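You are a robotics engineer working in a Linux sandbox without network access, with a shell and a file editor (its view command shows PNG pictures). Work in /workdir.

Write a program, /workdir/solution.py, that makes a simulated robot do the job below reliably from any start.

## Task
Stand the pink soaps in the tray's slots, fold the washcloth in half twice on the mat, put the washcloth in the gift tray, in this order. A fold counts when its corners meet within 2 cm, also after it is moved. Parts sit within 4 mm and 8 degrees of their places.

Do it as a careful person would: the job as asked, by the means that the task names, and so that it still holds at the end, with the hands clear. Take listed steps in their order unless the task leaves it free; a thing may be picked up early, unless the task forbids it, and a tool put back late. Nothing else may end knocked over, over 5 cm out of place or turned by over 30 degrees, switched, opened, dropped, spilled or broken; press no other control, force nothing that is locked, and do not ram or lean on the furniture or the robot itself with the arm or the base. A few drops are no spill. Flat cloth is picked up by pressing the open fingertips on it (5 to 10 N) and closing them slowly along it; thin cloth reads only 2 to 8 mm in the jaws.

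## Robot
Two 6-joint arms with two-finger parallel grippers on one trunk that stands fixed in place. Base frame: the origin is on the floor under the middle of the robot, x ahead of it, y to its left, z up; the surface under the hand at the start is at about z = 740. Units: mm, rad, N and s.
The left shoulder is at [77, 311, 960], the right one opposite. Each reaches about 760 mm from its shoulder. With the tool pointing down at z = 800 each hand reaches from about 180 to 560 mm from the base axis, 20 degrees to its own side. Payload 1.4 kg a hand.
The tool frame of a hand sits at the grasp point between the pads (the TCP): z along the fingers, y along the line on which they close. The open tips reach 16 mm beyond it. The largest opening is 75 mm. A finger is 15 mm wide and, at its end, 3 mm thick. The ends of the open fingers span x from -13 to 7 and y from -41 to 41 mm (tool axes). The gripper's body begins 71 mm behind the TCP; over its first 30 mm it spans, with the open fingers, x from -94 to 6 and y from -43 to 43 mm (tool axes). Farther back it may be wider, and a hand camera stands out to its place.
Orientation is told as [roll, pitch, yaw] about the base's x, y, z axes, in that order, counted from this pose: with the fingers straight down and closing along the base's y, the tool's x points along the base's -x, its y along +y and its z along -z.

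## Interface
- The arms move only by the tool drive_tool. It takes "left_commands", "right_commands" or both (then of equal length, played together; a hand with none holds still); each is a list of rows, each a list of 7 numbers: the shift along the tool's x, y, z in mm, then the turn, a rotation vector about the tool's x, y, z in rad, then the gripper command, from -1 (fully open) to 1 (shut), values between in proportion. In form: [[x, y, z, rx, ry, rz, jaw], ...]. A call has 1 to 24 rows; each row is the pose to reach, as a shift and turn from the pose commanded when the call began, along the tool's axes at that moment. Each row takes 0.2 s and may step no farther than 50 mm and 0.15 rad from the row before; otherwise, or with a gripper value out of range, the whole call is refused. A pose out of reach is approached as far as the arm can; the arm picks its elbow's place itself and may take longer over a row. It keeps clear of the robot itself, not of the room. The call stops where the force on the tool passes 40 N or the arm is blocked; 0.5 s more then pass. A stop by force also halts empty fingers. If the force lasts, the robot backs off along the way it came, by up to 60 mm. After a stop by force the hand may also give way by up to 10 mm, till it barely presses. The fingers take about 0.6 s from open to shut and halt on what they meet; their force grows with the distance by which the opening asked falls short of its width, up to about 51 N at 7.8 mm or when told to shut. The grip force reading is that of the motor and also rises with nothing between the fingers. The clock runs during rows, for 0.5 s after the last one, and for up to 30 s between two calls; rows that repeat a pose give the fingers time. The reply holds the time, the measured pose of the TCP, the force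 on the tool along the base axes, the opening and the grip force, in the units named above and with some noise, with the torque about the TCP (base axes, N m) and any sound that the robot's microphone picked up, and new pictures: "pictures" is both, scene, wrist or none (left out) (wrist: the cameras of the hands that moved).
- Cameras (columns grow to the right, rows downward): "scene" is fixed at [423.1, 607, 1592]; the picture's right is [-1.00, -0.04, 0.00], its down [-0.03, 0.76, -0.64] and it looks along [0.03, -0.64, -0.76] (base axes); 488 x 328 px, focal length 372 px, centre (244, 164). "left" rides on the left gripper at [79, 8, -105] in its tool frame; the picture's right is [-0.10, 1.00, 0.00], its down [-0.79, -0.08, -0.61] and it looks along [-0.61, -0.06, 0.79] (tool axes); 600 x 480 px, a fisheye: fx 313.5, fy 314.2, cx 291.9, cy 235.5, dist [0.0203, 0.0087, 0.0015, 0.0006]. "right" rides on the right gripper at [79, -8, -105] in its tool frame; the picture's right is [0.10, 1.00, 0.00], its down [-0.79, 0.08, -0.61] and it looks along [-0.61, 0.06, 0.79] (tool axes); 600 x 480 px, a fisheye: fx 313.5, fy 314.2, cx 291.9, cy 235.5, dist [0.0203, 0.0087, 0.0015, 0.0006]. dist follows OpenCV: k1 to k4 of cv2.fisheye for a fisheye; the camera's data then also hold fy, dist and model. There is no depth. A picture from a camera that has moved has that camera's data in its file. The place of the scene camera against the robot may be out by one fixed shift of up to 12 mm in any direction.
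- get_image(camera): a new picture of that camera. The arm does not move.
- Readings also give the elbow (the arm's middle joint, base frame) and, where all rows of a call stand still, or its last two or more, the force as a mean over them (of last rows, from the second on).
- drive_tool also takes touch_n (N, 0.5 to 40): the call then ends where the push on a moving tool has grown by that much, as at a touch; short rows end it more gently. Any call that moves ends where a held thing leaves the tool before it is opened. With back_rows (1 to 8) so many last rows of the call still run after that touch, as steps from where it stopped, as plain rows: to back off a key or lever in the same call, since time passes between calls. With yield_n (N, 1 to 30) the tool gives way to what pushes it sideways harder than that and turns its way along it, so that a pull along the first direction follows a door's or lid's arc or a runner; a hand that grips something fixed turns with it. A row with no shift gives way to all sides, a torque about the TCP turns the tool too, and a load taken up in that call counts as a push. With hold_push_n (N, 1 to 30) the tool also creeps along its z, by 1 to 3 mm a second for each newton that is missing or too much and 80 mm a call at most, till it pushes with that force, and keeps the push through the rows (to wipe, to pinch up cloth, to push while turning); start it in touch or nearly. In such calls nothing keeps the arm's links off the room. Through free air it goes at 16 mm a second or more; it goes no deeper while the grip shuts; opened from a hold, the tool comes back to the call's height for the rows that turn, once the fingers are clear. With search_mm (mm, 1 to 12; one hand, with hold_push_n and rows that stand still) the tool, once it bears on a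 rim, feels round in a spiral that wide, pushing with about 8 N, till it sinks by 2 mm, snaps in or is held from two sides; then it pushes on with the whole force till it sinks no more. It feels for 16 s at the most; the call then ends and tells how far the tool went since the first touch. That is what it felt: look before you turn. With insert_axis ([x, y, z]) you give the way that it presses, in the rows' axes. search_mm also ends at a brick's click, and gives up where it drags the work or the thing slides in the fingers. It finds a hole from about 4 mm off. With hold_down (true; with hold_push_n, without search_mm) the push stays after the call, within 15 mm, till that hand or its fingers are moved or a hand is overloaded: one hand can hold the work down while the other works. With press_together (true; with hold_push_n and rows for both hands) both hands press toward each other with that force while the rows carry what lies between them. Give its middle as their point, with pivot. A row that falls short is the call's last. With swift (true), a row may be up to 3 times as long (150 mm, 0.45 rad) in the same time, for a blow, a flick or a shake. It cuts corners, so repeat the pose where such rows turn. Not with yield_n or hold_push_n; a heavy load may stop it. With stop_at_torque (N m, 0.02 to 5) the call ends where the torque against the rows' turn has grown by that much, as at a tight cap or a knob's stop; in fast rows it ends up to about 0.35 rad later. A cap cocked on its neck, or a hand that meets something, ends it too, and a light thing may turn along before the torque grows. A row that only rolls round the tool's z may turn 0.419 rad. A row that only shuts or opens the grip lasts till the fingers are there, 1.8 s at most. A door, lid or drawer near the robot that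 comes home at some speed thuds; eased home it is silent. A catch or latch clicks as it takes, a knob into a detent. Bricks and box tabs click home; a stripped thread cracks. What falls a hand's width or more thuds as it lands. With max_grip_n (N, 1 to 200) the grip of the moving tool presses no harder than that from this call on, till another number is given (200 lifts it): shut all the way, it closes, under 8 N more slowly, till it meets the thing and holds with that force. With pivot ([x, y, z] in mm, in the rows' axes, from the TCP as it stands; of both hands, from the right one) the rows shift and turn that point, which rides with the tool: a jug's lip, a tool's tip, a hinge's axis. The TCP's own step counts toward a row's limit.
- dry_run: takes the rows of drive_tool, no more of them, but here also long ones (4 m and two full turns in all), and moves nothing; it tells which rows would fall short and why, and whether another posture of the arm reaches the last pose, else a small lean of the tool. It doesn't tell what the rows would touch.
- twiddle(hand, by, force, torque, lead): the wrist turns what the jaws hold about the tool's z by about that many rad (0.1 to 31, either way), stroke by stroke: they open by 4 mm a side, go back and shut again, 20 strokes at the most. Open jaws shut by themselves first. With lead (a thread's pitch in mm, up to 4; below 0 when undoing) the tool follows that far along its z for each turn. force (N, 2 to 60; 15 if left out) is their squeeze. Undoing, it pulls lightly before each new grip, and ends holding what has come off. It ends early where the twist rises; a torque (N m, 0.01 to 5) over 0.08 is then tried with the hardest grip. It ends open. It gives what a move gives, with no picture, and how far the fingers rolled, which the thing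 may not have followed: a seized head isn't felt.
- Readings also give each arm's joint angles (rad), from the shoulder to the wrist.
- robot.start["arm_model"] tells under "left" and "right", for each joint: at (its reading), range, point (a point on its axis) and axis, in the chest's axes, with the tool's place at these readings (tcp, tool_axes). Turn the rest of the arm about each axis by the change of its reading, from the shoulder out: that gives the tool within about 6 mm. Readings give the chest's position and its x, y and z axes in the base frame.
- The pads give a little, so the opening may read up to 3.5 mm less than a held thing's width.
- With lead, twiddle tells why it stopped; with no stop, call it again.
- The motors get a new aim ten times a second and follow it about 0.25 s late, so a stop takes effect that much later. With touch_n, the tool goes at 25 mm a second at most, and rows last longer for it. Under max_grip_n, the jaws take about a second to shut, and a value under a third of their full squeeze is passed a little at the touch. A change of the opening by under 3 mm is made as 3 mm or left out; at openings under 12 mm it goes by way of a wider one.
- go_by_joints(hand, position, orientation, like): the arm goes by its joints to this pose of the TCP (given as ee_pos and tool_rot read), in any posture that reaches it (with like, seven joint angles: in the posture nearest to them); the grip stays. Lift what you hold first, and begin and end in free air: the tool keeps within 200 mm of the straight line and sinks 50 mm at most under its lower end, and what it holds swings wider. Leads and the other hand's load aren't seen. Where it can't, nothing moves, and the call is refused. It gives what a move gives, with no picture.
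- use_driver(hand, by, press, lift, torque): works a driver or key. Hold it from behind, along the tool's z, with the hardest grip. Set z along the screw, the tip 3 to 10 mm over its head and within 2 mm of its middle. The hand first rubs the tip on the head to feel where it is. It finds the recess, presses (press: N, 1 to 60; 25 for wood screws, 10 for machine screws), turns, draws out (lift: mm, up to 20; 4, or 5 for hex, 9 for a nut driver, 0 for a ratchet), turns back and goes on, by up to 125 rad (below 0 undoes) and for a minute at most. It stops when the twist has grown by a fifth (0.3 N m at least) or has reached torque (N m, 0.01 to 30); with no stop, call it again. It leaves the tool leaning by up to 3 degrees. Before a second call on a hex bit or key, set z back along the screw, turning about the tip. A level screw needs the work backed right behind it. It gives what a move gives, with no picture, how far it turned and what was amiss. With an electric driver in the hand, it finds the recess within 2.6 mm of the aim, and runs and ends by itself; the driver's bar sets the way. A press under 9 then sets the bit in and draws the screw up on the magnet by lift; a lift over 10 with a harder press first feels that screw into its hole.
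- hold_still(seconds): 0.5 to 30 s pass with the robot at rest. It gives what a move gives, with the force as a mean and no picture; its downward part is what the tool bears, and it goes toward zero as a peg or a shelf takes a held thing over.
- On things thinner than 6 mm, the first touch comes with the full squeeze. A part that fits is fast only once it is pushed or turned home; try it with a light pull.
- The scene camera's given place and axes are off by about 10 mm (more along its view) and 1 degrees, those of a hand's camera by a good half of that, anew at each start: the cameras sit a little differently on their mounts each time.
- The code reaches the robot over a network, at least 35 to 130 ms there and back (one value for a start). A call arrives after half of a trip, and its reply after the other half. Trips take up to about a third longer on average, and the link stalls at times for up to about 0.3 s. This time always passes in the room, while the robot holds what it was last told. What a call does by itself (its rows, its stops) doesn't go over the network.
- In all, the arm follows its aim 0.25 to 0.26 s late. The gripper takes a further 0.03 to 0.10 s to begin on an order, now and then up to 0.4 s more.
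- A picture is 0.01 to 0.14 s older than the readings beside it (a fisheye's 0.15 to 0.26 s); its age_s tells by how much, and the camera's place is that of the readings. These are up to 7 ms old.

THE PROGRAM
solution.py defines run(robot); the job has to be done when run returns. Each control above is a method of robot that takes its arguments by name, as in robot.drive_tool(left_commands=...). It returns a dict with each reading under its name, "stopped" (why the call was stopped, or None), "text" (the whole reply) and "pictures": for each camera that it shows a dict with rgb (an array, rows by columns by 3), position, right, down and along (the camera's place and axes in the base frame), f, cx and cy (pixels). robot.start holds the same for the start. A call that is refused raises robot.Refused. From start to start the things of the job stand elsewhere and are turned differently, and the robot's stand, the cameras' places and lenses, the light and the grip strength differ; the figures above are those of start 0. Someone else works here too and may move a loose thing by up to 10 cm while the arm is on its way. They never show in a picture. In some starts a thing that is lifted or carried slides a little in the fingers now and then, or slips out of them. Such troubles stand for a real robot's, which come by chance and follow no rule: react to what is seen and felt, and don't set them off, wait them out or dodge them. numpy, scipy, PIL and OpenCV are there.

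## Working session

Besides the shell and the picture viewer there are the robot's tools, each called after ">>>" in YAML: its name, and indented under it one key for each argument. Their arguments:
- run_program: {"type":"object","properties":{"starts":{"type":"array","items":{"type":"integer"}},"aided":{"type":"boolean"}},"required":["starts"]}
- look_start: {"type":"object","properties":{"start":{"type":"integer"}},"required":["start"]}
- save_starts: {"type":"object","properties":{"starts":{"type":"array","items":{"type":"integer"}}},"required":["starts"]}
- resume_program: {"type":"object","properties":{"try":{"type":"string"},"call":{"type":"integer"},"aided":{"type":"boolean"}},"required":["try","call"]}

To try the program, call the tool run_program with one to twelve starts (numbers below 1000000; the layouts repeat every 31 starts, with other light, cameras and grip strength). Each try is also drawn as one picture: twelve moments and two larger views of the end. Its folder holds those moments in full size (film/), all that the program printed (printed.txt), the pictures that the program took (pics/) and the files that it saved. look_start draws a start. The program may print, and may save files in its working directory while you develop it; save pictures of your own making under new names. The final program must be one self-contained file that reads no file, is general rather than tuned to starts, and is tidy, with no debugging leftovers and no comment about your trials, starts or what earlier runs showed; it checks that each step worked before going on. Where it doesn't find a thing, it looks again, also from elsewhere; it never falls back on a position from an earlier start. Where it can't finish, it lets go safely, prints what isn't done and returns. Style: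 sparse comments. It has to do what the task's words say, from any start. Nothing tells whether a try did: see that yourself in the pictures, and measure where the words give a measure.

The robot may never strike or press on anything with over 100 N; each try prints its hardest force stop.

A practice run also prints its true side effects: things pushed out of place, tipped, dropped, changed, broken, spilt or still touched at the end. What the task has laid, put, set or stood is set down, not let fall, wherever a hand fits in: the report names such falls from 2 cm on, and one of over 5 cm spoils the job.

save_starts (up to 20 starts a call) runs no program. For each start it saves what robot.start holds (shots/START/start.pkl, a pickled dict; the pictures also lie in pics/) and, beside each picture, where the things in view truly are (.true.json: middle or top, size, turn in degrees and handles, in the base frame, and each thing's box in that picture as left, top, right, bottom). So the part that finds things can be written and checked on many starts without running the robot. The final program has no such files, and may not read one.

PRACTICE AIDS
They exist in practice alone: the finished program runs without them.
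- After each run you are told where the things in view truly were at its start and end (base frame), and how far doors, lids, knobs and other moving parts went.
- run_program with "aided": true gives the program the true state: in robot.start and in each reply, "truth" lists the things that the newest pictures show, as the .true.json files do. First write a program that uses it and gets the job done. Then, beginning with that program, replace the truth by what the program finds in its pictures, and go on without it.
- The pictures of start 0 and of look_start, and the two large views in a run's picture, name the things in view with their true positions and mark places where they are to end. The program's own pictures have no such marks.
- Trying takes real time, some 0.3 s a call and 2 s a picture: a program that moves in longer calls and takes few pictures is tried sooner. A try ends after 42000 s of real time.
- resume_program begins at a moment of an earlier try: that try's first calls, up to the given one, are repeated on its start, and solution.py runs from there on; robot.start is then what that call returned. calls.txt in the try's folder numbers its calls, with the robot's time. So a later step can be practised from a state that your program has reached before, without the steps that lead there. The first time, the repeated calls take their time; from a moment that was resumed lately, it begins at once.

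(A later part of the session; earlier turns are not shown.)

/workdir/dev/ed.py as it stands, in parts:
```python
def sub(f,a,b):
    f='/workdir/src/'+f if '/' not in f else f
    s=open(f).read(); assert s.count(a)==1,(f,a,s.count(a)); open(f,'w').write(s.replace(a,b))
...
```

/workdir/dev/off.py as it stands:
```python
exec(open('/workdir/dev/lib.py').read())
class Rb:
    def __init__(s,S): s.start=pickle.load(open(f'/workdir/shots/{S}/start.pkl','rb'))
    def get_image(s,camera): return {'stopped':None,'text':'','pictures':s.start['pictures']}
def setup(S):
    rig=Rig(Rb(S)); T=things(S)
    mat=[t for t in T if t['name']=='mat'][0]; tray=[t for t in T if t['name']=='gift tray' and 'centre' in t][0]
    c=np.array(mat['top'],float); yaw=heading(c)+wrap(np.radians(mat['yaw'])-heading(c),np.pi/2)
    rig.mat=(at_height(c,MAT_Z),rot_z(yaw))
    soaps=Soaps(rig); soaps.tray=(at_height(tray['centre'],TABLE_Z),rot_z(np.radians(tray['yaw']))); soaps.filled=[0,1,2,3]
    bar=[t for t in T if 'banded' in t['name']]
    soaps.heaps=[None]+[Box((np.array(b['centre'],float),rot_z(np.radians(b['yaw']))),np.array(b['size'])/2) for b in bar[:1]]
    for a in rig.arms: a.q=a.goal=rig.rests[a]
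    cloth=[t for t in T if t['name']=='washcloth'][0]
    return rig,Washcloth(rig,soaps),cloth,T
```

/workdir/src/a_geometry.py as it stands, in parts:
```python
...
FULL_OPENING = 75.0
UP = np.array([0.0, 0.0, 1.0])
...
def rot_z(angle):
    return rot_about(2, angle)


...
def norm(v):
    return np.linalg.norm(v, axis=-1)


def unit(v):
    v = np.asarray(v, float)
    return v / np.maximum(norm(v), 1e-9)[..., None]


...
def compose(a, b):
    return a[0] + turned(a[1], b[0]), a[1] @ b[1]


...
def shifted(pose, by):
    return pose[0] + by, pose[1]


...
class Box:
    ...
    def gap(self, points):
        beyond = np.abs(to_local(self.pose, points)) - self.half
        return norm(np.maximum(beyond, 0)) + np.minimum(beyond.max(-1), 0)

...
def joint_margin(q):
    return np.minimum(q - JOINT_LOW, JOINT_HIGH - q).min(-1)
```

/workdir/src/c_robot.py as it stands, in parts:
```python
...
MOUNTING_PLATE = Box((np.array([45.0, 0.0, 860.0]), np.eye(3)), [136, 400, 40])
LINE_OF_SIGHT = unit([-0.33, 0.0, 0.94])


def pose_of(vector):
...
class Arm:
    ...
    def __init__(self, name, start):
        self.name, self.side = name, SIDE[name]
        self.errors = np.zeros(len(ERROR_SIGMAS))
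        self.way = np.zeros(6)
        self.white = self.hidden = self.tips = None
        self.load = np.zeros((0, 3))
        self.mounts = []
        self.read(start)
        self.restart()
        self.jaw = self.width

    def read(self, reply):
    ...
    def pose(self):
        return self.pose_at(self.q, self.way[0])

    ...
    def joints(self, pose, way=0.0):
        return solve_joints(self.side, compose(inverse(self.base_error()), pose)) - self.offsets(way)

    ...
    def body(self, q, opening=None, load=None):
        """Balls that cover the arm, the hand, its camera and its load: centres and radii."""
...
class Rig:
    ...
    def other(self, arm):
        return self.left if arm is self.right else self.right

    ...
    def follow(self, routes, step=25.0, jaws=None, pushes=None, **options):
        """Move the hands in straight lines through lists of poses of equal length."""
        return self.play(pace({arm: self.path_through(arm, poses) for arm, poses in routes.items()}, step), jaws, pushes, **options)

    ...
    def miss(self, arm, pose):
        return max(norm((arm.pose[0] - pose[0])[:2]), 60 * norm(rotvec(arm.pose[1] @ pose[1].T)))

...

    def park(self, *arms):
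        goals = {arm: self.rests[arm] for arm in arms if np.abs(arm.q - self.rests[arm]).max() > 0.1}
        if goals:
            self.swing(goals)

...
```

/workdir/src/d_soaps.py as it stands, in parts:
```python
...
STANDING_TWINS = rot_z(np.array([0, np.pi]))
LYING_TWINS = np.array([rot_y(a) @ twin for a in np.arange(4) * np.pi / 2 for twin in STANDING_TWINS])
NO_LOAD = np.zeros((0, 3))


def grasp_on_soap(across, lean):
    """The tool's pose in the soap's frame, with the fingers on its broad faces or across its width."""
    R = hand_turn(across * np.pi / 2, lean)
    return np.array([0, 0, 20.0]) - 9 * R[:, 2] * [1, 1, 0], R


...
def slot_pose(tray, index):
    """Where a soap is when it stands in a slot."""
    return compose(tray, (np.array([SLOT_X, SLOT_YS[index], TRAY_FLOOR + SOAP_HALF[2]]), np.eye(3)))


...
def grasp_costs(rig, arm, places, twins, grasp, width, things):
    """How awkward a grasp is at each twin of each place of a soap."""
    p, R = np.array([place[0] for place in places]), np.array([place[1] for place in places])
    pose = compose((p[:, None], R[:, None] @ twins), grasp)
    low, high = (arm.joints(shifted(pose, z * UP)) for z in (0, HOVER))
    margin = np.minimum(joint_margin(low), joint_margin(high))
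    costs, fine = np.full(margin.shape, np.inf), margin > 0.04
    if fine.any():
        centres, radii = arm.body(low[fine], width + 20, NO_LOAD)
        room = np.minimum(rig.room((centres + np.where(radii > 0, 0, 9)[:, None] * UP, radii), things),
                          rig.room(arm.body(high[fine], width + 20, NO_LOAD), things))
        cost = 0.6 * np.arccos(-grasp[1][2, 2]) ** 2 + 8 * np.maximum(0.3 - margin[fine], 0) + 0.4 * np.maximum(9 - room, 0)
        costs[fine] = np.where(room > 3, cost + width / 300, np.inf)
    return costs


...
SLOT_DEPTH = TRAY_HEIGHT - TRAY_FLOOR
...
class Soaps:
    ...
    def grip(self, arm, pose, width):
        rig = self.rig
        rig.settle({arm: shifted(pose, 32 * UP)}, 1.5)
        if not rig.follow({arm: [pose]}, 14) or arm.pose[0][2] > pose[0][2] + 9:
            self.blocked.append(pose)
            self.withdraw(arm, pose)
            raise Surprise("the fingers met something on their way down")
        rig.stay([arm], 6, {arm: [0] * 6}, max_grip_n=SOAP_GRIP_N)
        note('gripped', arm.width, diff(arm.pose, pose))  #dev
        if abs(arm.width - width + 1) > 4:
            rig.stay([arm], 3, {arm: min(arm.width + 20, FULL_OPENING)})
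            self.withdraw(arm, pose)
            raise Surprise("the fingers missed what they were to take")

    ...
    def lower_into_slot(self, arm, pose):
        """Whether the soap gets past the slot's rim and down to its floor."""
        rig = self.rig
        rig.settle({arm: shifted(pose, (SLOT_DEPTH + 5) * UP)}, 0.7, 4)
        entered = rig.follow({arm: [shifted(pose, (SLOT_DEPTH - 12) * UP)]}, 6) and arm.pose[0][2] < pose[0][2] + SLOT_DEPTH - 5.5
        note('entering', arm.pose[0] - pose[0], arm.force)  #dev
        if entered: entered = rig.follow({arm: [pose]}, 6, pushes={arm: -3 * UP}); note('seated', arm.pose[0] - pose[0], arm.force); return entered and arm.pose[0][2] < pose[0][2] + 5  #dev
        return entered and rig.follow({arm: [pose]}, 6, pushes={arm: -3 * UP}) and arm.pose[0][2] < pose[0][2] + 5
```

```bash
cd /workdir && sed -n 118,136p runs/062_start26/log.txt | cut -c1-220; grep -n "PICK\|PLACE" runs/062_start2[68]/log.txt | cut -c1-200; cat dev/t62.py | head -30; grep -n "  !" runs/062_start28/log.txt | cut -c1-200 | head -5
```

```text
[167 294s]    settle [31.99 15.03 43.67  2.93  1.3   0.69]
[168 295s]   ! ['left hand out of reach, approached as far as the arm can: row 1 (row 1: the arm would meet the other arm; short by 26.0 mm and 0.017 rad)']
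[168 295s]    settle [32.07 15.15 43.47  2.95  1.32  0.7 ]
[169 297s] entering [29.38 17.61 50.8 ] [-3.3  6.2 -2.4]
[170 297s]   ! ['left hand out of reach, approached as far as the arm can: row 1 (row 1: the arm would meet the other arm; short by 11.0 mm and 0.017 rad)']
[171 299s]   ! ['left hand out of reach, approached as far as the arm can: row 2 (row 2: the arm is stretched; short by 36.0 mm and 0.035 rad)']
[172 299s]   pattern [ 0.04 -2.06 -3.69  0.24 -0.   -0.  ] 0.97 3027
[172 299s] tray seen [-0.72 -1.45  1.08 -0.08 -0.06 -0.81] 126 165
[173 300s]   ! ['left hand out of reach, approached as far as the arm can: row 2 (row 2: the arm would meet the other arm; short by 15.0 mm and 0.017 rad)']
[173 300s]    settle [18.39  9.35 27.09  0.19  0.02 -1.5 ]
[174 301s]   ! ['left hand out of reach, approached as far as the arm can: row 1 (row 1: the arm would meet the other arm; short by 17.0 mm and 0.017 rad)']
[174 301s]    settle [17.02 11.5  24.61  0.84  0.35 -1.55]
[175 302s]   ! ['left hand out of reach, approached as far as the arm can: row 1 (row 1: the arm would meet the other arm; short by 23.0 mm and 0.017 rad)']
[175 302s]    settle [17.83 10.07 27.24  0.58  0.22 -1.53]
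[176 302s]   ! ['left hand out of reach, approached as far as the arm can: row 1 (row 1: the arm would meet the other arm; short by 25.0 mm and 0.017 rad)']
[176 302s]    settle [17.81  9.99 27.25  0.57  0.21 -1.54]
[177 304s] entering [17.91  9.88 45.25] [-2.9  5.2 -0.1]
[178 305s]   ! ['left hand out of reach, approached as far as the arm can: row 1 (row 1: the arm would meet the other arm; short by 9.0 mm and 0.017 rad)']
[179 306s]   ! ['left hand out of reach, approached as far as the arm can: row 4 (row 4: the arm is stretched; short by 36.0 mm and 0.035 rad)']
runs/062_start26/log.txt:13:[63 111s] PICK slot 3 2.05 right [340.35 322.8  768.39 -14.22] 54.00 50.00
runs/062_start26/log.txt:19:[71 132s] PLACE [ 508.64 -368.98  773.59 -122.18] True
runs/062_start26/log.txt:29:[82 151s] PICK slot 2 2.40 left [466.06 243.46 768.47  81.83] 24.00 15.00
runs/062_start26/log.txt:35:[90 168s] PLACE [ 360.08 -114.22  769.      0.  ] False
runs/062_start26/log.txt:38:[96 178s] PICK slot 2 0.16 right [ 355.77 -111.59  769.     -0.32] 24.00 0.00
runs/062_start26/log.txt:44:[104 194s] PLACE [ 466.32 -342.35  773.61   57.82] True
runs/062_start26/log.txt:51:[112 206s] PICK slot 1 2.39 right [360.46 226.05 768.86  68.59] 24.00 30.00
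runs/062_start26/log.txt:58:[120 222s] PLACE [ 424.   -315.73  773.64   57.82] True
runs/062_start26/log.txt:66:[129 237s] PICK slot 0 1.47 left [585.89 279.32 767.03 -21.21] 54.00 55.00
runs/062_start26/log.txt:72:[137 253s] PLACE [ 381.68 -289.1   773.66 -122.18] True
runs/062_start26/log.txt:165:[208 348s] PLACE [ 379.98 -287.4   773.4  -122.94] True
runs/062_start26/log.txt:227:[262 433s] PLACE [ 360.08 -114.22  769.   -120.  ] False
runs/062_start26/log.txt:230:[269 449s] PICK slot 0 0.16 right [ 357.64 -108.71  769.     60.16] 24.00 0.00
runs/062_start26/log.txt:236:[277 466s] PLACE [ 377.94 -288.32  771.6    57.03] True
runs/062_start28/log.txt:13:[61 101s] PICK slot 0 0.61 left [462.11 232.85 767.44  69.03] 24.00 35.00
runs/062_start28/log.txt:19:[69 121s] PLACE [ 450.67 -160.12  772.11  -57.8 ] True
runs/062_start28/log.txt:29:[80 139s] PICK slot 1 0.61 left [299.58 309.35 766.51 -62.22] 24.00 35.00
runs/062_start28/log.txt:36:[88 155s] PLACE [ 408.36 -186.76  771.59  -57.8 ] True
runs/062_start28/log.txt:57:[112 190s] PICK slot 2 0.60 left [611.78 240.55 767.35 -52.92] 24.00 30.00
runs/062_start28/log.txt:63:[119 204s] PLACE [ 366.05 -213.41  771.07  -57.8 ] True
runs/062_start28/log.txt:112:[176 286s] PICK slot 3 1.05 left [540.13 260.31 767.83  82.73] 24.00 35.00
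runs/062_start28/log.txt:119:[184 303s] PLACE [ 323.75 -240.05  770.56  -57.8 ] True
exec(open('/workdir/dev/off.py').read())
note=lambda *a:None
def slot_costs(rig,tray):
    things=[tray_box(tray)]
    out=[]
    for i in range(4):
        th=things+[Box(slot_pose(tray,j),SOAP_HALF) for j in range(4) if j!=i and norm(slot_pose(tray,j)[0]-arm_base(-1))>norm(slot_pose(tray,i)[0]-arm_base(-1))]
        c=[(grasp_costs(rig,arm,[slot_pose(tray,i)],STANDING_TWINS,grasp_on_soap(*k),grasp_width(k[0]),th).min(),arm.name[0],k[0],int(np.degrees(k[1]))) for arm in rig.arms for k in GRASP_KINDS]
        b=min(c); out.append('%.1f %s%d %d'%b)
    return out
for S in range(31):
    rig,w,c,T=setup(S); tray=w.soaps.tray
    o=slot_costs(rig,tray)
    if max(float(x.split()[0]) for x in o)>0.7: print(S,o)
rig,w,c,T=setup(15); tray=w.soaps.tray
for d,turn in [(20,0),(30,0),(40,0),(48,0),(60,0),(80,0),(0,-25),(0,25),(25,-25),(45,-25),(25,25),(45,25)]:
    t=(tray[0]+d*at_height(unit(arm_base(-1)[:2]-tray[0][:2]),0),rot_z(np.radians(turn))@tray[1]); print(d,turn,slot_costs(rig,t))
120:[185 308s]   ! ['left hand out of reach, approached as far as the arm can: row 23 (row 23: the arm would meet the other arm; short by 6.0 mm and 0.017 rad)']
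123:[187 310s]   ! ['left hand out of reach, approached as far as the arm can: row 1 (row 1: the arm would meet the other arm; short by 5.0 mm and 0.017 rad)']
125:[188 310s]   ! ['left hand out of reach, approached as far as the arm can: row 1 (row 1: the arm would meet the other arm; short by 21.0 mm and 0.087 rad)']
127:[189 311s]   ! ['left hand out of reach, approached as far as the arm can: row 1 (row 1: the arm would meet the other arm; short by 20.0 mm and 0.035 rad)']
129:[190 312s]   ! ['left hand out of reach, approached as far as the arm can: row 1 (row 1: the arm would meet the other arm; short by 27.0 mm and 0.035 rad)']
```

```bash
cd /workdir && cat dev/hooks.py dev/lib.py dev/build.py
```

```text
import pickle, os, time
np.set_printoptions(precision=2,suppress=True,linewidth=220)
_T={'t':0.0,'n':0,'k':0}
def note(*a):
    s=' '.join(f'{x:.2f}' if isinstance(x,(float,np.floating)) else str(x) for x in a)
    if '/runs/' in os.getcwd():
        with open('log.txt','a') as f: f.write(f"[{_T['n']} {_T['t']:.0f}s] {s}\n")
    else: print(s)
def keep(name,obj):
    if '/runs/' in os.getcwd():
        _T['k']+=1
        with open(f"k{_T['k']:03d}_{name}.pkl",'wb') as f: pickle.dump(obj,f)
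def bgr(view): return np.clip(view.rgb[:,:,::-1]*190/view.level,0,255).astype(np.uint8)
def show_fit(fit,k=2,crop=False):
    out=[]
    for v in dict.fromkeys(m[0] for m in fit.marks):
        im=cv2.resize(bgr(v),None,fx=k,fy=k,interpolation=cv2.INTER_CUBIC)
        for m in fit.marks:
            if m[0] is not v: continue
            for a,b,f in zip(*m[1:]):
                if np.abs(a).max()>2000: continue
                cv2.circle(im,tuple(np.int32((a*k+(k-1)/2)*8)),7,(0,255,0) if f else (255,80,0),-1,cv2.LINE_AA,3)
                if f: cv2.circle(im,tuple(np.int32((b*k+(k-1)/2)*8)),5,(0,0,255),-1,cv2.LINE_AA,3)
        if crop:
            P=np.vstack([m[1] for m in fit.marks if m[0] is v]); c=np.int32((P.min(0)+P.max(0))/2*k); r=int(crop*k)
            c=np.clip(c,0,im.shape[1::-1]); im=np.pad(im,((r,r),(r,r),(0,0)))[c[1]:c[1]+2*r,c[0]:c[0]+2*r]
        out.append(im)
    return out
def snap(name,im):
    if '/runs/' in os.getcwd():
        _T['k']+=1; cv2.imwrite(f"d{_T['k']:03d}_{name}.jpg",im,[cv2.IMWRITE_JPEG_QUALITY,88])
def calibrated(robot):
    rig=Rig(robot); key='/workdir/ck/cal_%s.pkl'%('_'.join('%.1f'%v for v in rig.scene_pose[0]))
    if os.path.exists(key):
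        d=pickle.load(open(key,'rb'))
        for a in rig.arms: a.__dict__.update(d[a.name])
        rig.scene_pose,rig.scene_white,mat=d['scene']; rig.mat=mat
        for a in rig.arms:
            if robot.start[a.name+'_gripper_force']>15: a.jaw=0
        if robot.start['time_s']<1: rig.stay(rig.arms,2,{a:75 for a in rig.arms}); rig.park(*rig.arms)
    else:
        Survey(rig).run(); mat=rig.mat
        d={a.name:{k:getattr(a,k) for k in ('errors','white','hidden','tips','mounts')} for a in rig.arms}; d['scene']=(rig.scene_pose,rig.scene_white,mat)
        pickle.dump(d,open(key,'wb'))
    return rig,mat
def truth(name,key=None):
    return [t for t in (_T.get('truth') or []) if t['name']==name and (key is None or key in t)]
def shot(rig,tag,cams=('scene','left','right')):
    ims=[]
    for c in cams[::-1]:
        im=rig.picture(c)['rgb'][:,:,::-1]
        if c=='scene': im=cv2.resize(im[40:,90:400],None,fx=480/288,fy=480/288,interpolation=cv2.INTER_CUBIC)[:480]
        else: im=im[:400,60:540]; im=np.pad(im,((0,80),(0,0),(0,0)))
        ims.append(np.clip(im*(200/np.percentile(im,90)),0,255).astype(np.uint8))
    im=np.ascontiguousarray(np.hstack(ims[::-1])); cv2.putText(im,tag,(5,20),0,0.7,(0,0,255),2); snap(tag,im)
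    t=truth('washcloth')
    note(tag,*[(a.name[0],np.round(a.pose[0]).astype(int).tolist(),round(a.width,1),np.round(a.force).astype(int).tolist()) for a in rig.arms],*([np.int32(t[0]['own_corners']).tolist(),t[0].get('lies_open'),t[0].get('top_z')] if t else []))
def snap_fit(tag,fit,crop=False,k=2):
    if _T.get('fits'):
        ims=show_fit(fit,k,crop); h=max(i.shape[0] for i in ims); im=np.hstack([np.pad(i,((0,h-i.shape[0]),(0,0),(0,0))) for i in ims])
        cv2.putText(im,'%s %d/%d'%(tag,fit.support,fit.in_sight),(5,20),0,0.6,(0,0,255),2); snap(tag,im); _T.setdefault('ims',[]).append(im)
def keep_views(tag,views,*more): keep(tag,([v.source for v in views],*more))
def show_pose(p): return np.r_[p[0],np.degrees(heading(p[1][:,0]))]
def diff(a,b): return np.r_[to_local(b,a[0]),np.degrees(rotvec(b[1].T@a[1]))]
_MATS=[[x,y,0] for x in (388,438,488) for y in (-90,-40,10)]+[[423,-338,0],[387,-303,0]]
def true_corners(rig,fresh=True):
    if not _T.get('truth'): return None
    if fresh: rig.picture('scene')
    t=truth('washcloth')
    if not t: return None
    off=at_height(rig.mat[0]-min(_MATS,key=lambda p:norm(p-at_height(rig.mat[0],0))),0)
    return np.array(t[0]['own_corners'])+off
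def cloth_truth(rig):
    C=true_corners(rig)
    if C is None: return ''
    fr=_T.get('frame')
    if fr is not None:
        D=C[:,:2]-fr[:2]; u=direction(fr[2]); C=np.c_[D@u,fr[3]*(D@(u[::-1]*[-1,1])),C[:,2]]
    return 'C '+' '.join('(%.0f,%.0f,%.0f)'%(c[0],c[1],c[2]-MAT_Z) for c in C)+' span %.0f'%max(norm((a-b)[:2]) for a in C for b in C)
def outline_picture(o,views):
    pts=o.grid.points(o.z); ims=[]
    for v in views:
        im=np.ascontiguousarray(v.look_up(bgr(v),pts))
        cv2.polylines(im,[np.int32((o.contour-o.grid.origin)/o.grid.step)[:,::-1]],True,(255,0,0),1)
        for p,h,d in o.corners():
            a=np.int32((p[:2]-o.grid.origin)/o.grid.step)[::-1]; cv2.circle(im,tuple(map(int,a)),4,(0,0,255),1)
        im=np.ascontiguousarray(im[::-1,::-1])
        for p,h,d in o.corners():
            a=np.array(o.grid.shape)[::-1]-np.int32((p[:2]-o.grid.origin)/o.grid.step)[::-1]; cv2.putText(im,'%.1f'%d,(int(a[0])+5,int(a[1])),0,0.5,(0,0,255),1)
        ims.append(im[66:-66,66:-66])
    return np.hstack(ims)
def snap_outline(o,views): snap('outline',outline_picture(o,views))
def resumed(robot):
    rig,mat=calibrated(robot); soaps=Soaps(rig); key='/workdir/ck/tray_%s.pkl'%('_'.join('%.1f'%v for v in rig.scene_pose[0]))
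    if os.path.exists(key): soaps.tray,soaps.filled,soaps.heaps=pickle.load(open(key,'rb'))
    else:
        import json,re
        S=int(re.search(r'start(\d+)',os.getcwd()).group(1))%31
        t=[x for c in ('scene','right','left') for x in json.load(open(f'/workdir/shots/{S}/pics/000_{c}.true.json'))['things'] if x['name']=='gift tray' and 'centre' in x][0]
        turn=[v for k,v in t.items() if 'turn' in k or 'yaw' in k][0]
        soaps.tray=(np.array(t.get('centre',t.get('top')),float),rot_z(np.radians(turn))); soaps.filled=[0,1,2,3]
        soaps.take_stock(); pickle.dump((soaps.tray,soaps.filled,[h.__dict__|{'grid':h.grid.__dict__} for h in soaps.heaps]),open(key,'wb'))
    for i,h in enumerate(soaps.heaps):
        if isinstance(h,dict):
            g=Grid.__new__(Grid); g.__dict__.update(h['grid']); soaps.heaps[i]=Heap(g,h['mask'],h['top'])
    soaps.scene=rig.scene_view()
    return rig,Washcloth(rig,soaps)
def collect(w,frame,corner,z,tag):
    rig=w.rig; place=placed(frame,[[*corner,0,0]],z)[0,:3]; arm=w.nearer_arm(place); views=[]; got=[]
    for u,v in ((0,0),(0.29,0.29),(0,1.0),(0.71,0.71),(1.2,0)):
        d=placed(frame,[[u*np.sign(corner[0]),v*np.sign(corner[1]),1,0]],0)[0,:3]-at_height(frame,0)
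        views.append(rig.look_from(arm,place,unit(d))); e=views[-1].pose[0]
        got.append(np.r_[(in_frame(frame,e[:2])-corner)*np.sign(corner)/(e[2]-z),norm(e-place)/100].round(1).tolist())
    keep_views('rim_'+tag,views,frame,corner,z,true_corners(rig)); note('collected',tag,got)
def local_corners(rig,frame): return in_frame(frame,true_corners(rig)[:,:2])
def true_near(rig,frame,corner):
    C=true_corners(rig,False)
    if C is None: return ''
    L=np.c_[in_frame(frame,C[:,:2]),C[:,2]-MAT_Z]; L=L[norm(L[:,:2]-corner)<70]
    return 'true '+' '.join('(%.0f,%.0f,%.0f)'%tuple(c) for c in L[np.argsort(L[:,2])])
def cloth_only(robot):
    rig,mat=calibrated(robot); soaps=Soaps(rig); soaps.take_stock(); loose=soaps.loose
    soaps.heaps+=[Box(s,SOAP_HALF) for s in loose]
    return rig,Washcloth(rig,soaps)
import glob,pickle,json,time,os,sys
for _f in sorted(glob.glob('/workdir/src/*.py')): exec(compile(open(_f).read(),_f,'exec'))
exec(compile(open('/workdir/dev/hooks.py').read(),'hooks','exec'))
np.set_printoptions(precision=2,suppress=True,linewidth=220)
def things(s):
    o={}
    for c in ['scene','right','left']:
        for t in json.load(open(f'/workdir/shots/{s%31}/pics/000_{c}.true.json'))['things']: o[(t['name'],tuple(t.get('centre',t.get('top'))))]=t
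    return list(o.values())
def sheet(ims,n,f=1.0,name='out/a.png'):
    h=max(i.shape[0] for i in ims); w=max(i.shape[1] for i in ims)
    ims=[np.pad(i if i.ndim==3 else np.dstack([i]*3),((0,h-i.shape[0]),(0,w-i.shape[1]),(0,0))) for i in ims]
    while len(ims)%n: ims.append(ims[0]*0)
    im=np.vstack([np.hstack(ims[i:i+n]) for i in range(0,len(ims),n)]).astype(np.uint8)
    cv2.imwrite('/workdir/'+name,cv2.resize(im,None,fx=f,fy=f,interpolation=cv2.INTER_AREA if f<1 else cv2.INTER_CUBIC))
import sys,glob,re
mode=sys.argv[1] if len(sys.argv)>1 else 'dev'
parts=[open(f).read() for f in sorted(glob.glob('/workdir/src/*.py'))]
src=''.join(parts)
if mode=='final':
    src='\n'.join(l for l in src.split('\n') if not l.rstrip().endswith('#dev')).rstrip()+'\n'
else:
    src+='\n'+open('/workdir/dev/hooks.py').read()
    if mode!='dev': src+='\n'+open(mode).read()
compile(src,'solution.py','exec'); open('/workdir/solution.py','w').write(src)
import symtable,builtins
top=symtable.symtable(src,'s','exec'); known={s.get_name() for s in top.get_symbols() if s.is_assigned() or s.is_imported() or s.is_namespace()}|set(dir(builtins)); used=set()
def walk(t):
    for s in t.get_symbols():
        if s.is_global() and s.is_referenced():
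            used.add(s.get_name())
            if s.get_name() not in known: print('UNDEFINED',s.get_name(),'in',t.get_name(),t.get_lineno())
    for c in t.get_children(): walk(c)
walk(top)
attrs=set(re.findall(r'def (\w+)',src))|set(re.findall(r'\.(\w+)\b(?=[^\n(]*=)',src))|set(re.findall(r'__dict__|source',src))
for m in set(re.findall(r'\b(?:self|rig|arm|grip|outline|w)\.(\w+)',src))-attrs: print('ATTR?',m)
if mode=='final':
    for n in sorted(set(re.findall(r'def (\w+)',src))|{k for k in known if k.isupper()}):
        if len(re.findall(r'\b'+n+r'\b',src))==1 and n not in ('run','__init__'): print('UNUSED',n)
```

```bash
cd /workdir && cat > dev/t64.py <<'EOF'
exec(open('/workdir/dev/off.py').read())
note=lambda *a:None
for S,slot,lean,across in ((26,0,55,1),(28,3,35,0),(28,2,30,0),(28,1,35,0),(28,0,35,0)):
    rig,w,c,T=setup(S); tray=w.soaps.tray; arm=rig.left
    for tw in STANDING_TWINS:
      for sg in (1,-1):
        s=slot_pose(tray,slot); pose=compose((s[0],s[1]@tw),grasp_on_soap(across,np.radians(sg*lean)))
        q=np.array([arm.joints(shifted(pose,z*UP)) for z in (0,30,60)])
        if joint_margin(q).min()>0.0:
            print(S,slot,sg*lean,joint_margin(q).round(2),rig.gap({arm:q}).round())
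            a,ra=arm.body(q[1]); b,rb=rig.right.body(rig.right.q); d=norm(a[:,None]-b)-ra[:,None]-rb; i,j=np.unravel_index(d.argmin(),d.shape); print('   ',i,a[i],j,b[j])
EOF
python3 dev/t64.py; sed -n 112,135p runs/062_start28/log.txt | cut -c1-200;  sed -n 57,112p runs/062_start28/log.txt | cut -c1-170 | head -30
```

```text
26 0 55 [0.49 0.48 0.43] [ -1. -15.  -4.]
    11 [ 293.38 -251.38  992.94] 75 [ 288.22 -282.19  995.38]
28 3 35 [0.66 0.62 0.55] [17. 18.  8.]
    11 [ 301.32 -222.09 1013.13] 77 [ 302.45 -279.89 1021.75]
28 2 30 [0.48 0.41 0.32] [55. 56. 44.]
    11 [ 356.42 -208.42 1014.01] 79 [ 316.68 -277.58 1048.13]
28 1 35 [0.69 0.65 0.59] [112. 101.  90.]
    11 [ 393.02 -164.98 1013.25] 80 [ 323.79 -276.43 1061.32]
28 0 35 [0.64 0.59 0.52] [160. 147. 136.]
    11 [ 438.65 -136.13 1013.04] 14 [ 346.2  -290.53 1103.33]
[176 286s] PICK slot 3 1.05 left [540.13 260.31 767.83  82.73] 24.00 35.00
[178 293s] hover [ 3.16  7.49 -0.34  0.04  0.    0.21] 114 214 1.00
[179 295s]    settle [ 2.18 -1.26 -0.4  -0.32 -0.56  0.01]
[180 297s]    settle [-1.22  0.03 -1.08  0.08  0.42 -0.08]
[182 301s] gripped 23.50 [ 3.03 -0.18  1.96  0.01  0.12  0.  ]
[183 301s]   pattern [-3.65  0.93  1.48  0.    0.    0.  ] 0.98 1711
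[183 301s] in hand [-3.15  0.97  0.53 -0.09 -0.08  0.03] 84
[184 303s] PLACE [ 323.75 -240.05  770.56  -57.8 ] True
[185 308s]   ! ['left hand out of reach, approached as far as the arm can: row 23 (row 23: the arm would meet the other arm; short by 6.0 mm and 0.017 rad)']
[186 308s]   pattern [-0.09 -0.3  -5.57 -0.   -3.11 -0.  ] 0.98 1426
[186 308s] tray seen [-0.93  2.39  2.15  0.39 -0.46  0.32] 156 183
[187 310s]   ! ['left hand out of reach, approached as far as the arm can: row 1 (row 1: the arm would meet the other arm; short by 5.0 mm and 0.017 rad)']
[187 310s]    settle [16.92 15.07 21.26 -2.73 -1.12  3.85]
[188 310s]   ! ['left hand out of reach, approached as far as the arm can: row 1 (row 1: the arm would meet the other arm; short by 21.0 mm and 0.087 rad)']
[188 310s]    settle [16.92 15.07 21.26 -2.73 -1.12  3.85]
[189 311s]   ! ['left hand out of reach, approached as far as the arm can: row 1 (row 1: the arm would meet the other arm; short by 20.0 mm and 0.035 rad)']
[189 311s]    settle [17.79 14.3  21.36 -2.97 -1.26  3.66]
[190 312s]   ! ['left hand out of reach, approached as far as the arm can: row 1 (row 1: the arm would meet the other arm; short by 27.0 mm and 0.035 rad)']
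[190 312s]    settle [17.79 14.3  21.45 -2.97 -1.27  3.66]
[191 313s] entering [18.7  11.9  45.65] [0.5 0.4 1.5]
[192 314s]   ! ['left hand out of reach, approached as far as the arm can: row 1 (row 1: the arm would meet the other arm; short by 6.0 mm and 0.0 rad)']
[194 319s]   pattern [-1.37  0.3  -8.13  0.    5.71  0.01] 0.92 1426
[194 319s] tray seen [-0.71  2.25  2.42  0.27 -0.35  0.4 ] 149 181
[195 320s]   ! ['left hand out of reach, approached as far as the arm can: row 1 (row 1: the arm would meet the other arm; short by 3.0 mm and 0.017 rad)']
[112 190s] PICK slot 2 0.60 left [611.78 240.55 767.35 -52.92] 24.00 30.00
[114 196s] hover [-4.59  1.89 -0.28  0.05  0.01 -0.45] 141 214 1.00
[115 198s]    settle [ 0.65 -0.76 -0.17 -0.44  0.1   0.2 ]
[117 202s] gripped 23.50 [ 0.6  -0.47  2.08  0.08 -0.09 -0.13]
[118 202s]   pattern [-3.88  1.23  2.31  0.    0.    0.  ] 0.81 2684
[118 202s] in hand [-0.14  0.6   2.7  -0.13 -0.01  0.08] 90
[119 204s] PLACE [ 366.05 -213.41  771.07  -57.8 ] True
[121 208s]   pattern [-0.09 -0.13  0.2  -0.   -0.2   0.  ] 0.98 1800
[121 208s] tray seen [ 0.36  3.07  0.21  0.17 -0.4   0.17] 185 221
[122 210s]    settle [-0.3   1.48 -2.49  0.08  0.29  0.13]
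[123 212s]    settle [ 0.48 -0.44  2.71  0.03  0.04 -0.06]
[124 213s] entering [ 0.09 -0.09 27.  ] [ 0.7 -1.6  6.3]
[127 216s]   pattern [-0.72 -0.1  -2.45  0.    0.27 -0.  ] 0.97 1800
[127 216s] tray seen [ 1.25  2.59  0.82  0.57 -0.49  0.15] 187 220
[128 218s]    settle [-0.15  2.41 -1.46  0.25  0.15 -0.05]
[129 220s]    settle [-1.27 -0.33 -0.14 -0.07  0.24 -0.02]
[130 222s]    settle [ 0.47 -1.36  3.67 -0.21 -0.11  0.02]
[131 224s]    settle [-0.33  0.35 -2.63  0.3  -0.08  0.1 ]
[132 225s] entering [ 0.11 -0.51 26.04] [ 1.6 -1.1  6.4]
[135 228s]   pattern [ 0.07  0.14  0.06  0.    0.23 -0.  ] 0.97 1800
[135 228s] tray seen [ 1.72  4.06  0.1   0.52 -0.54  0.06] 201 230
[136 230s]    settle [-0.21  2.87 -2.64  0.43  0.26  0.02]
[137 232s]    settle [-0.38 -0.26 -1.32  0.07  0.04  0.21]
[138 233s] entering [-0.75 -0.63 27.76] [ 1.1 -2.5  7.4]
[141 236s]   pattern [ 0.32 -0.08  0.07 -0.   -0.13  0.  ] 0.97 1800
[141 236s] tray seen [ 0.61  4.38 -0.38  0.7  -0.53 -0.24] 189 225
[142 238s]    settle [-0.27  1.72 -0.45  0.2   0.22 -0.08]
[143 240s]    settle [ 0.9   0.43  0.19 -0.04 -0.02 -0.06]
[144 242s]    settle [ 1.21  0.16  0.08 -0.04 -0.14  0.13]
[145 244s]    settle [ 0.04 -1.65 -1.02  0.03  0.11 -0.09]
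```

```bash
cd /workdir && sed -n 13,56p runs/062_start28/log.txt | grep -v settle | cut -c1-170; sed -n 86,112p runs/062_start28/log.txt | grep -v "settle" | cut -c1-170; for f in runs/05[3-9]*/log.txt runs/06*/log.txt; do echo -n "$(echo $f | cut -d/ -f2 | sed s/_start/_/):$(grep -c entering $f) "; done
```

```text
[61 101s] PICK slot 0 0.61 left [462.11 232.85 767.44  69.03] 24.00 35.00
[64 113s] hover [-0.29  1.35 -0.02 -0.05 -0.    0.35] 154 214 1.00
[67 119s] gripped 23.50 [ 0.77  1.01  1.88  0.11  0.1  -0.09]
[68 119s]   pattern [-0.83  1.39  0.62  0.    0.    0.  ] 0.98 1711
[68 119s] in hand [-0.09  2.32  0.08 -0.12 -0.02 -0.08] 105
[69 121s] PLACE [ 450.67 -160.12  772.11  -57.8 ] True
[71 126s]   pattern [-0.43 -0.88 -5.7  -0.    0.35 -0.  ] 0.98 1446
[71 126s] tray seen [ 0.53  2.07  2.34  0.54 -0.33 -0.03] 268 313
[76 134s] entering [-0.74  0.39 14.29] [ 1.5 -1.5  0.9]
[77 136s] seated [-0.27  0.02 -1.05] [-1.1  1.4  4.7]
[80 139s]   rise 0 [ 0.36  0.72  0.63  0.05 -0.45  0.13] [(np.float64(0.6), 123, 143), (np.float64(0.7), 123, 143), (np.float64(0.7), 123, 143)]
[80 139s] PICK slot 1 0.61 left [299.58 309.35 766.51 -62.22] 24.00 35.00
[82 145s] hover [-3.88 -0.04  1.22  0.21 -0.01 -0.2 ] 186 214 1.00
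[86 153s] gripped 23.50 [ 0.11 -0.    0.15 -0.09  0.01 -0.13]
[87 153s]   pattern [ 1.09  0.26 -0.44  0.    0.    0.  ] 0.98 1783
[87 153s] in hand [0.38 0.45 0.12 0.13 0.04 0.2 ] 179
[88 155s] PLACE [ 408.36 -186.76  771.59  -57.8 ] True
[90 159s]   pattern [ 0.54  0.42 -1.25  0.    1.03 -0.  ] 1.00 1475
[90 159s] tray seen [-1.76  1.99  3.05  0.46 -0.09  0.28] 252 285
[95 168s] entering [ 0.59  0.45 21.12] [ 1.1 -0.3  6.9]
[98 171s]   pattern [ 0.16 -0.1  -0.15  0.    0.11 -0.  ] 1.00 1466
[98 171s] tray seen [ 1.12  2.95  1.63  0.53 -0.4  -0.04] 251 289
[102 178s] entering [ 1.11 -1.59 21.45] [ 1.7 -0.6  5.4]
[105 181s]   pattern [-0.03 -0.1  -0.   -0.   -0.01  0.  ] 1.00 1466
[105 181s] tray seen [ 4.1   3.06 -1.25  0.61 -0.69  0.04] 253 278
[108 186s] entering [ 0.71  0.09 13.62] [0.9 0.7 0.5]
[109 188s] seated [0.61 0.03 1.57] [ 0.  -0.9  6.3]
[112 190s]   rise 1 [ 0.34  0.54  0.02  0.14 -0.08 -0.54] [(np.float64(-0.0), 126, 143), (np.float64(0.0), 128, 143), (np.float64(1.4), 58, 143)]
[146 245s] entering [ 1.32 -2.28 26.64] [ 2.4 -4.1  6.6]
[149 248s]   pattern [-0.22 -0.07 -0.19 -0.   -0.01  0.  ] 0.97 1800
[149 248s] tray seen [ 0.19  4.18  0.92  0.62 -0.42 -0.09] 184 218
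[152 253s] entering [ 0.55 -0.5  26.52] [ 2.3 -4.1  7.3]
[155 256s]   pattern [-0.42 -0.55 -0.79  0.    0.27 -0.  ] 0.97 1800
[155 256s] tray seen [ 2.11  4.7  -1.93  0.75 -0.81 -0.03] 194 228
[159 263s] entering [ 2.57 -6.43 28.2 ] [ 0.5 -2.2  4.7]
[162 266s]   pattern [-0.16  0.32  0.51  0.    0.47 -0.  ] 0.98 1800
[162 266s] tray seen [ 1.93  3.76 -0.8   0.57 -0.63  0.12] 199 227
[167 275s] entering [ 4.09 -6.16 27.73] [-0.3  3.8  3.5]
[170 278s]   pattern [ 0.49  0.46  0.53 -0.   -0.12  0.  ] 0.98 1800
[170 278s] tray seen [ 1.97  3.   -0.94  0.58 -0.8   0.19] 192 223
[172 282s] entering [ 3.34 -4.68 19.33] [0.3 0.1 2. ]
[173 283s] seated [ 3.34 -4.57  4.46] [-1.5  5.1  4.6]
[176 286s]   rise 2 [-0.01  0.11  0.7   0.44  0.37 -0.17] [(np.float64(0.7), 123, 143), (np.float64(0.7), 123, 143), (np.float64(13.2), 39, 143)]
[176 286s] PICK slot 3 1.05 left [540.13 260.31 767.83  82.73] 24.00 35.00
053_11:4 053_12:4 053_6:4 053_9:4 054_21:4 054_22:4 054_4:7 054_8:4 055_21:0 056_21:0 057_1:7 057_23:5 057_25:4 057_3:8 057_7:8 057_9:5 058_10:4 058_13:4 058_14:7 058_16:4 059_15:3 059_17:4 059_18:5 059_19:6 060_7:0 061_3:0 062_15:6 062_20:4 062_24:7 062_26:14 062_28:20 062_30:7 
```

```bash
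cd /workdir && mkdir -p old/src_0116 && cp src/*.py old/src_0116/ && cat dev/ed.py && python3 - <<'EOF'
exec(open('dev/ed.py').read())
sub('src/c_robot.py','''    def park(self, *arms):''','''    def waiting(self, arm):
        """A box round an arm at its rest, with the room that the robot keeps between its arms."""
        centres, radii = arm.body(self.rests[arm], FULL_OPENING, NO_LOAD)
        axes = rot_z(-arm.side * self.rests[arm][0])
        low, high = (centres @ axes - radii[:, None]).min(0), (centres @ axes + radii[:, None]).max(0)
        return Box((axes @ (low + high) / 2, axes), (high - low) / 2 + 28)

    def park(self, *arms):''')
sub('src/c_robot.py','''LINE_OF_SIGHT = unit([-0.33, 0.0, 0.94])
''','''LINE_OF_SIGHT = unit([-0.33, 0.0, 0.94])
NO_LOAD = np.zeros((0, 3))
''')
sub('src/c_robot.py','self.load = np.zeros((0, 3))','self.load = NO_LOAD')
sub('src/d_soaps.py','''NO_LOAD = np.zeros((0, 3))
''','')
sub('src/d_soaps.py','''    if fine.any():
        centres, radii = arm.body(low[fine], width + 20, NO_LOAD)
''','''    if fine.any():
        things = [*things, rig.waiting(rig.other(arm))]
        centres, radii = arm.body(low[fine], width + 20, NO_LOAD)
''')
sub('src/d_soaps.py','''        if not rig.follow({arm: [pose]}, 14) or arm.pose[0][2] > pose[0][2] + 9:''','''        if rig.miss(arm, pose) > 8 or not rig.follow({arm: [pose]}, 14) or arm.pose[0][2] > pose[0][2] + 9:''')
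sub('src/d_soaps.py','''        entered = rig.follow({arm: [shifted(pose, (SLOT_DEPTH - 12) * UP)]}, 6) and arm.pose[0][2] < pose[0][2] + SLOT_DEPTH - 5.5
        note('entering', arm.pose[0] - pose[0], arm.force)  #dev
        if entered: entered = rig.follow({arm: [pose]}, 6, pushes={arm: -3 * UP}); note('seated', arm.pose[0] - pose[0], arm.force); return entered and arm.pose[0][2] < pose[0][2] + 5  #dev
        return entered and rig.follow({arm: [pose]}, 6, pushes={arm: -3 * UP}) and arm.pose[0][2] < pose[0][2] + 5
''','''        if rig.miss(arm, pose) > 8:
            return False
        for height, push, slack in ((SLOT_DEPTH - 12, 0, 6.5), (0, 3, 5)):
            went = rig.follow({arm: [shifted(pose, height * UP)]}, 6, pushes={arm: -push * UP})
            note('seated' if push else 'entering', arm.pose[0] - pose[0], arm.force)  #dev
            if not went or arm.pose[0][2] > pose[0][2] + height + slack:
                return False
        return True
''')
EOF
cat dev/t63.py; python3 dev/t62.py 2>&1 | head -20
```

```text
def sub(f,a,b):
    f='/workdir/src/'+f if '/' not in f else f
    s=open(f).read(); assert s.count(a)==1,(f,a,s.count(a)); open(f,'w').write(s.replace(a,b))
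def between(f,a,b,new):
    f='/workdir/src/'+f if '/' not in f else f
    s=open(f).read(); assert s.count(a)==1,(f,a,s.count(a)); i=s.index(a); j=s.index(b,i+len(a)); open(f,'w').write(s[:i]+new+s[j:])
exec(open('/workdir/dev/off.py').read())
import time
for S in range(31):
    rig,w,c,T=setup(S); sv=Survey(rig); sv.mat=rig.mat; t=time.time(); r=reach_costs(rig,[w.soaps.tray])[0]; t=time.time()-t
    if S in (1,2,4,13,15,19,21,27): 
        for a in rig.arms: a.mounts=a.mounts[:1]
        print(S,'%.2f %.1fs'%(r,t),[np.round([q[2] for q in sv.outlooks(a,9)],1).tolist() for a in rig.arms])
    elif r>0.6: print(S,r)
rig,w,c,T=setup(15); s=w.soaps; s.filled=[]; s.heaps=s.heaps[1:]; rig.park=lambda *a:1/0; t=time.time()
try: s.draw_tray_nearer()
except ZeroDivisionError: print(time.time()-t)
15 ['inf l0 -50', 'inf l0 -50', '0.7 l1 55', '0.5 r0 45']
27 ['0.8 r0 50', '0.1 r0 10', '0.1 r0 14', '0.1 r0 14']
20 0 ['inf l0 -50', '1.9 r0 50', '0.5 r0 45', '0.4 r0 40']
30 0 ['inf l0 -50', '0.8 r0 50', '0.5 r0 45', '0.3 r0 35']
40 0 ['inf l0 -50', '0.8 r0 50', '0.4 r0 40', '0.3 r0 35']
48 0 ['inf l0 -50', '0.5 r0 45', '0.4 r0 40', '0.2 r0 29']
60 0 ['0.9 r0 50', '0.5 r0 45', '0.3 r0 35', '0.2 r0 29']
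80 0 ['0.5 r0 45', '0.4 r0 40', '0.2 r0 29', '0.2 r0 25']
0 -25 ['inf l0 -50', '2.3 r0 50', '0.8 r0 50', '0.8 r0 50']
0 25 ['inf l0 -50', '0.7 r1 55', '0.6 l1 45', '0.4 r0 40']
25 -25 ['0.8 r0 50', '0.8 r0 50', '0.5 r0 45', '0.5 r0 45']
45 -25 ['0.5 r0 45', '0.5 r0 45', '0.4 r0 40', '0.4 r0 40']
25 25 ['inf l0 -50', '0.6 r1 50', '0.5 r0 45', '0.2 r0 29']
45 25 ['1.9 r1 50', '0.6 r1 45', '0.4 r0 40', '0.2 r0 25']
```

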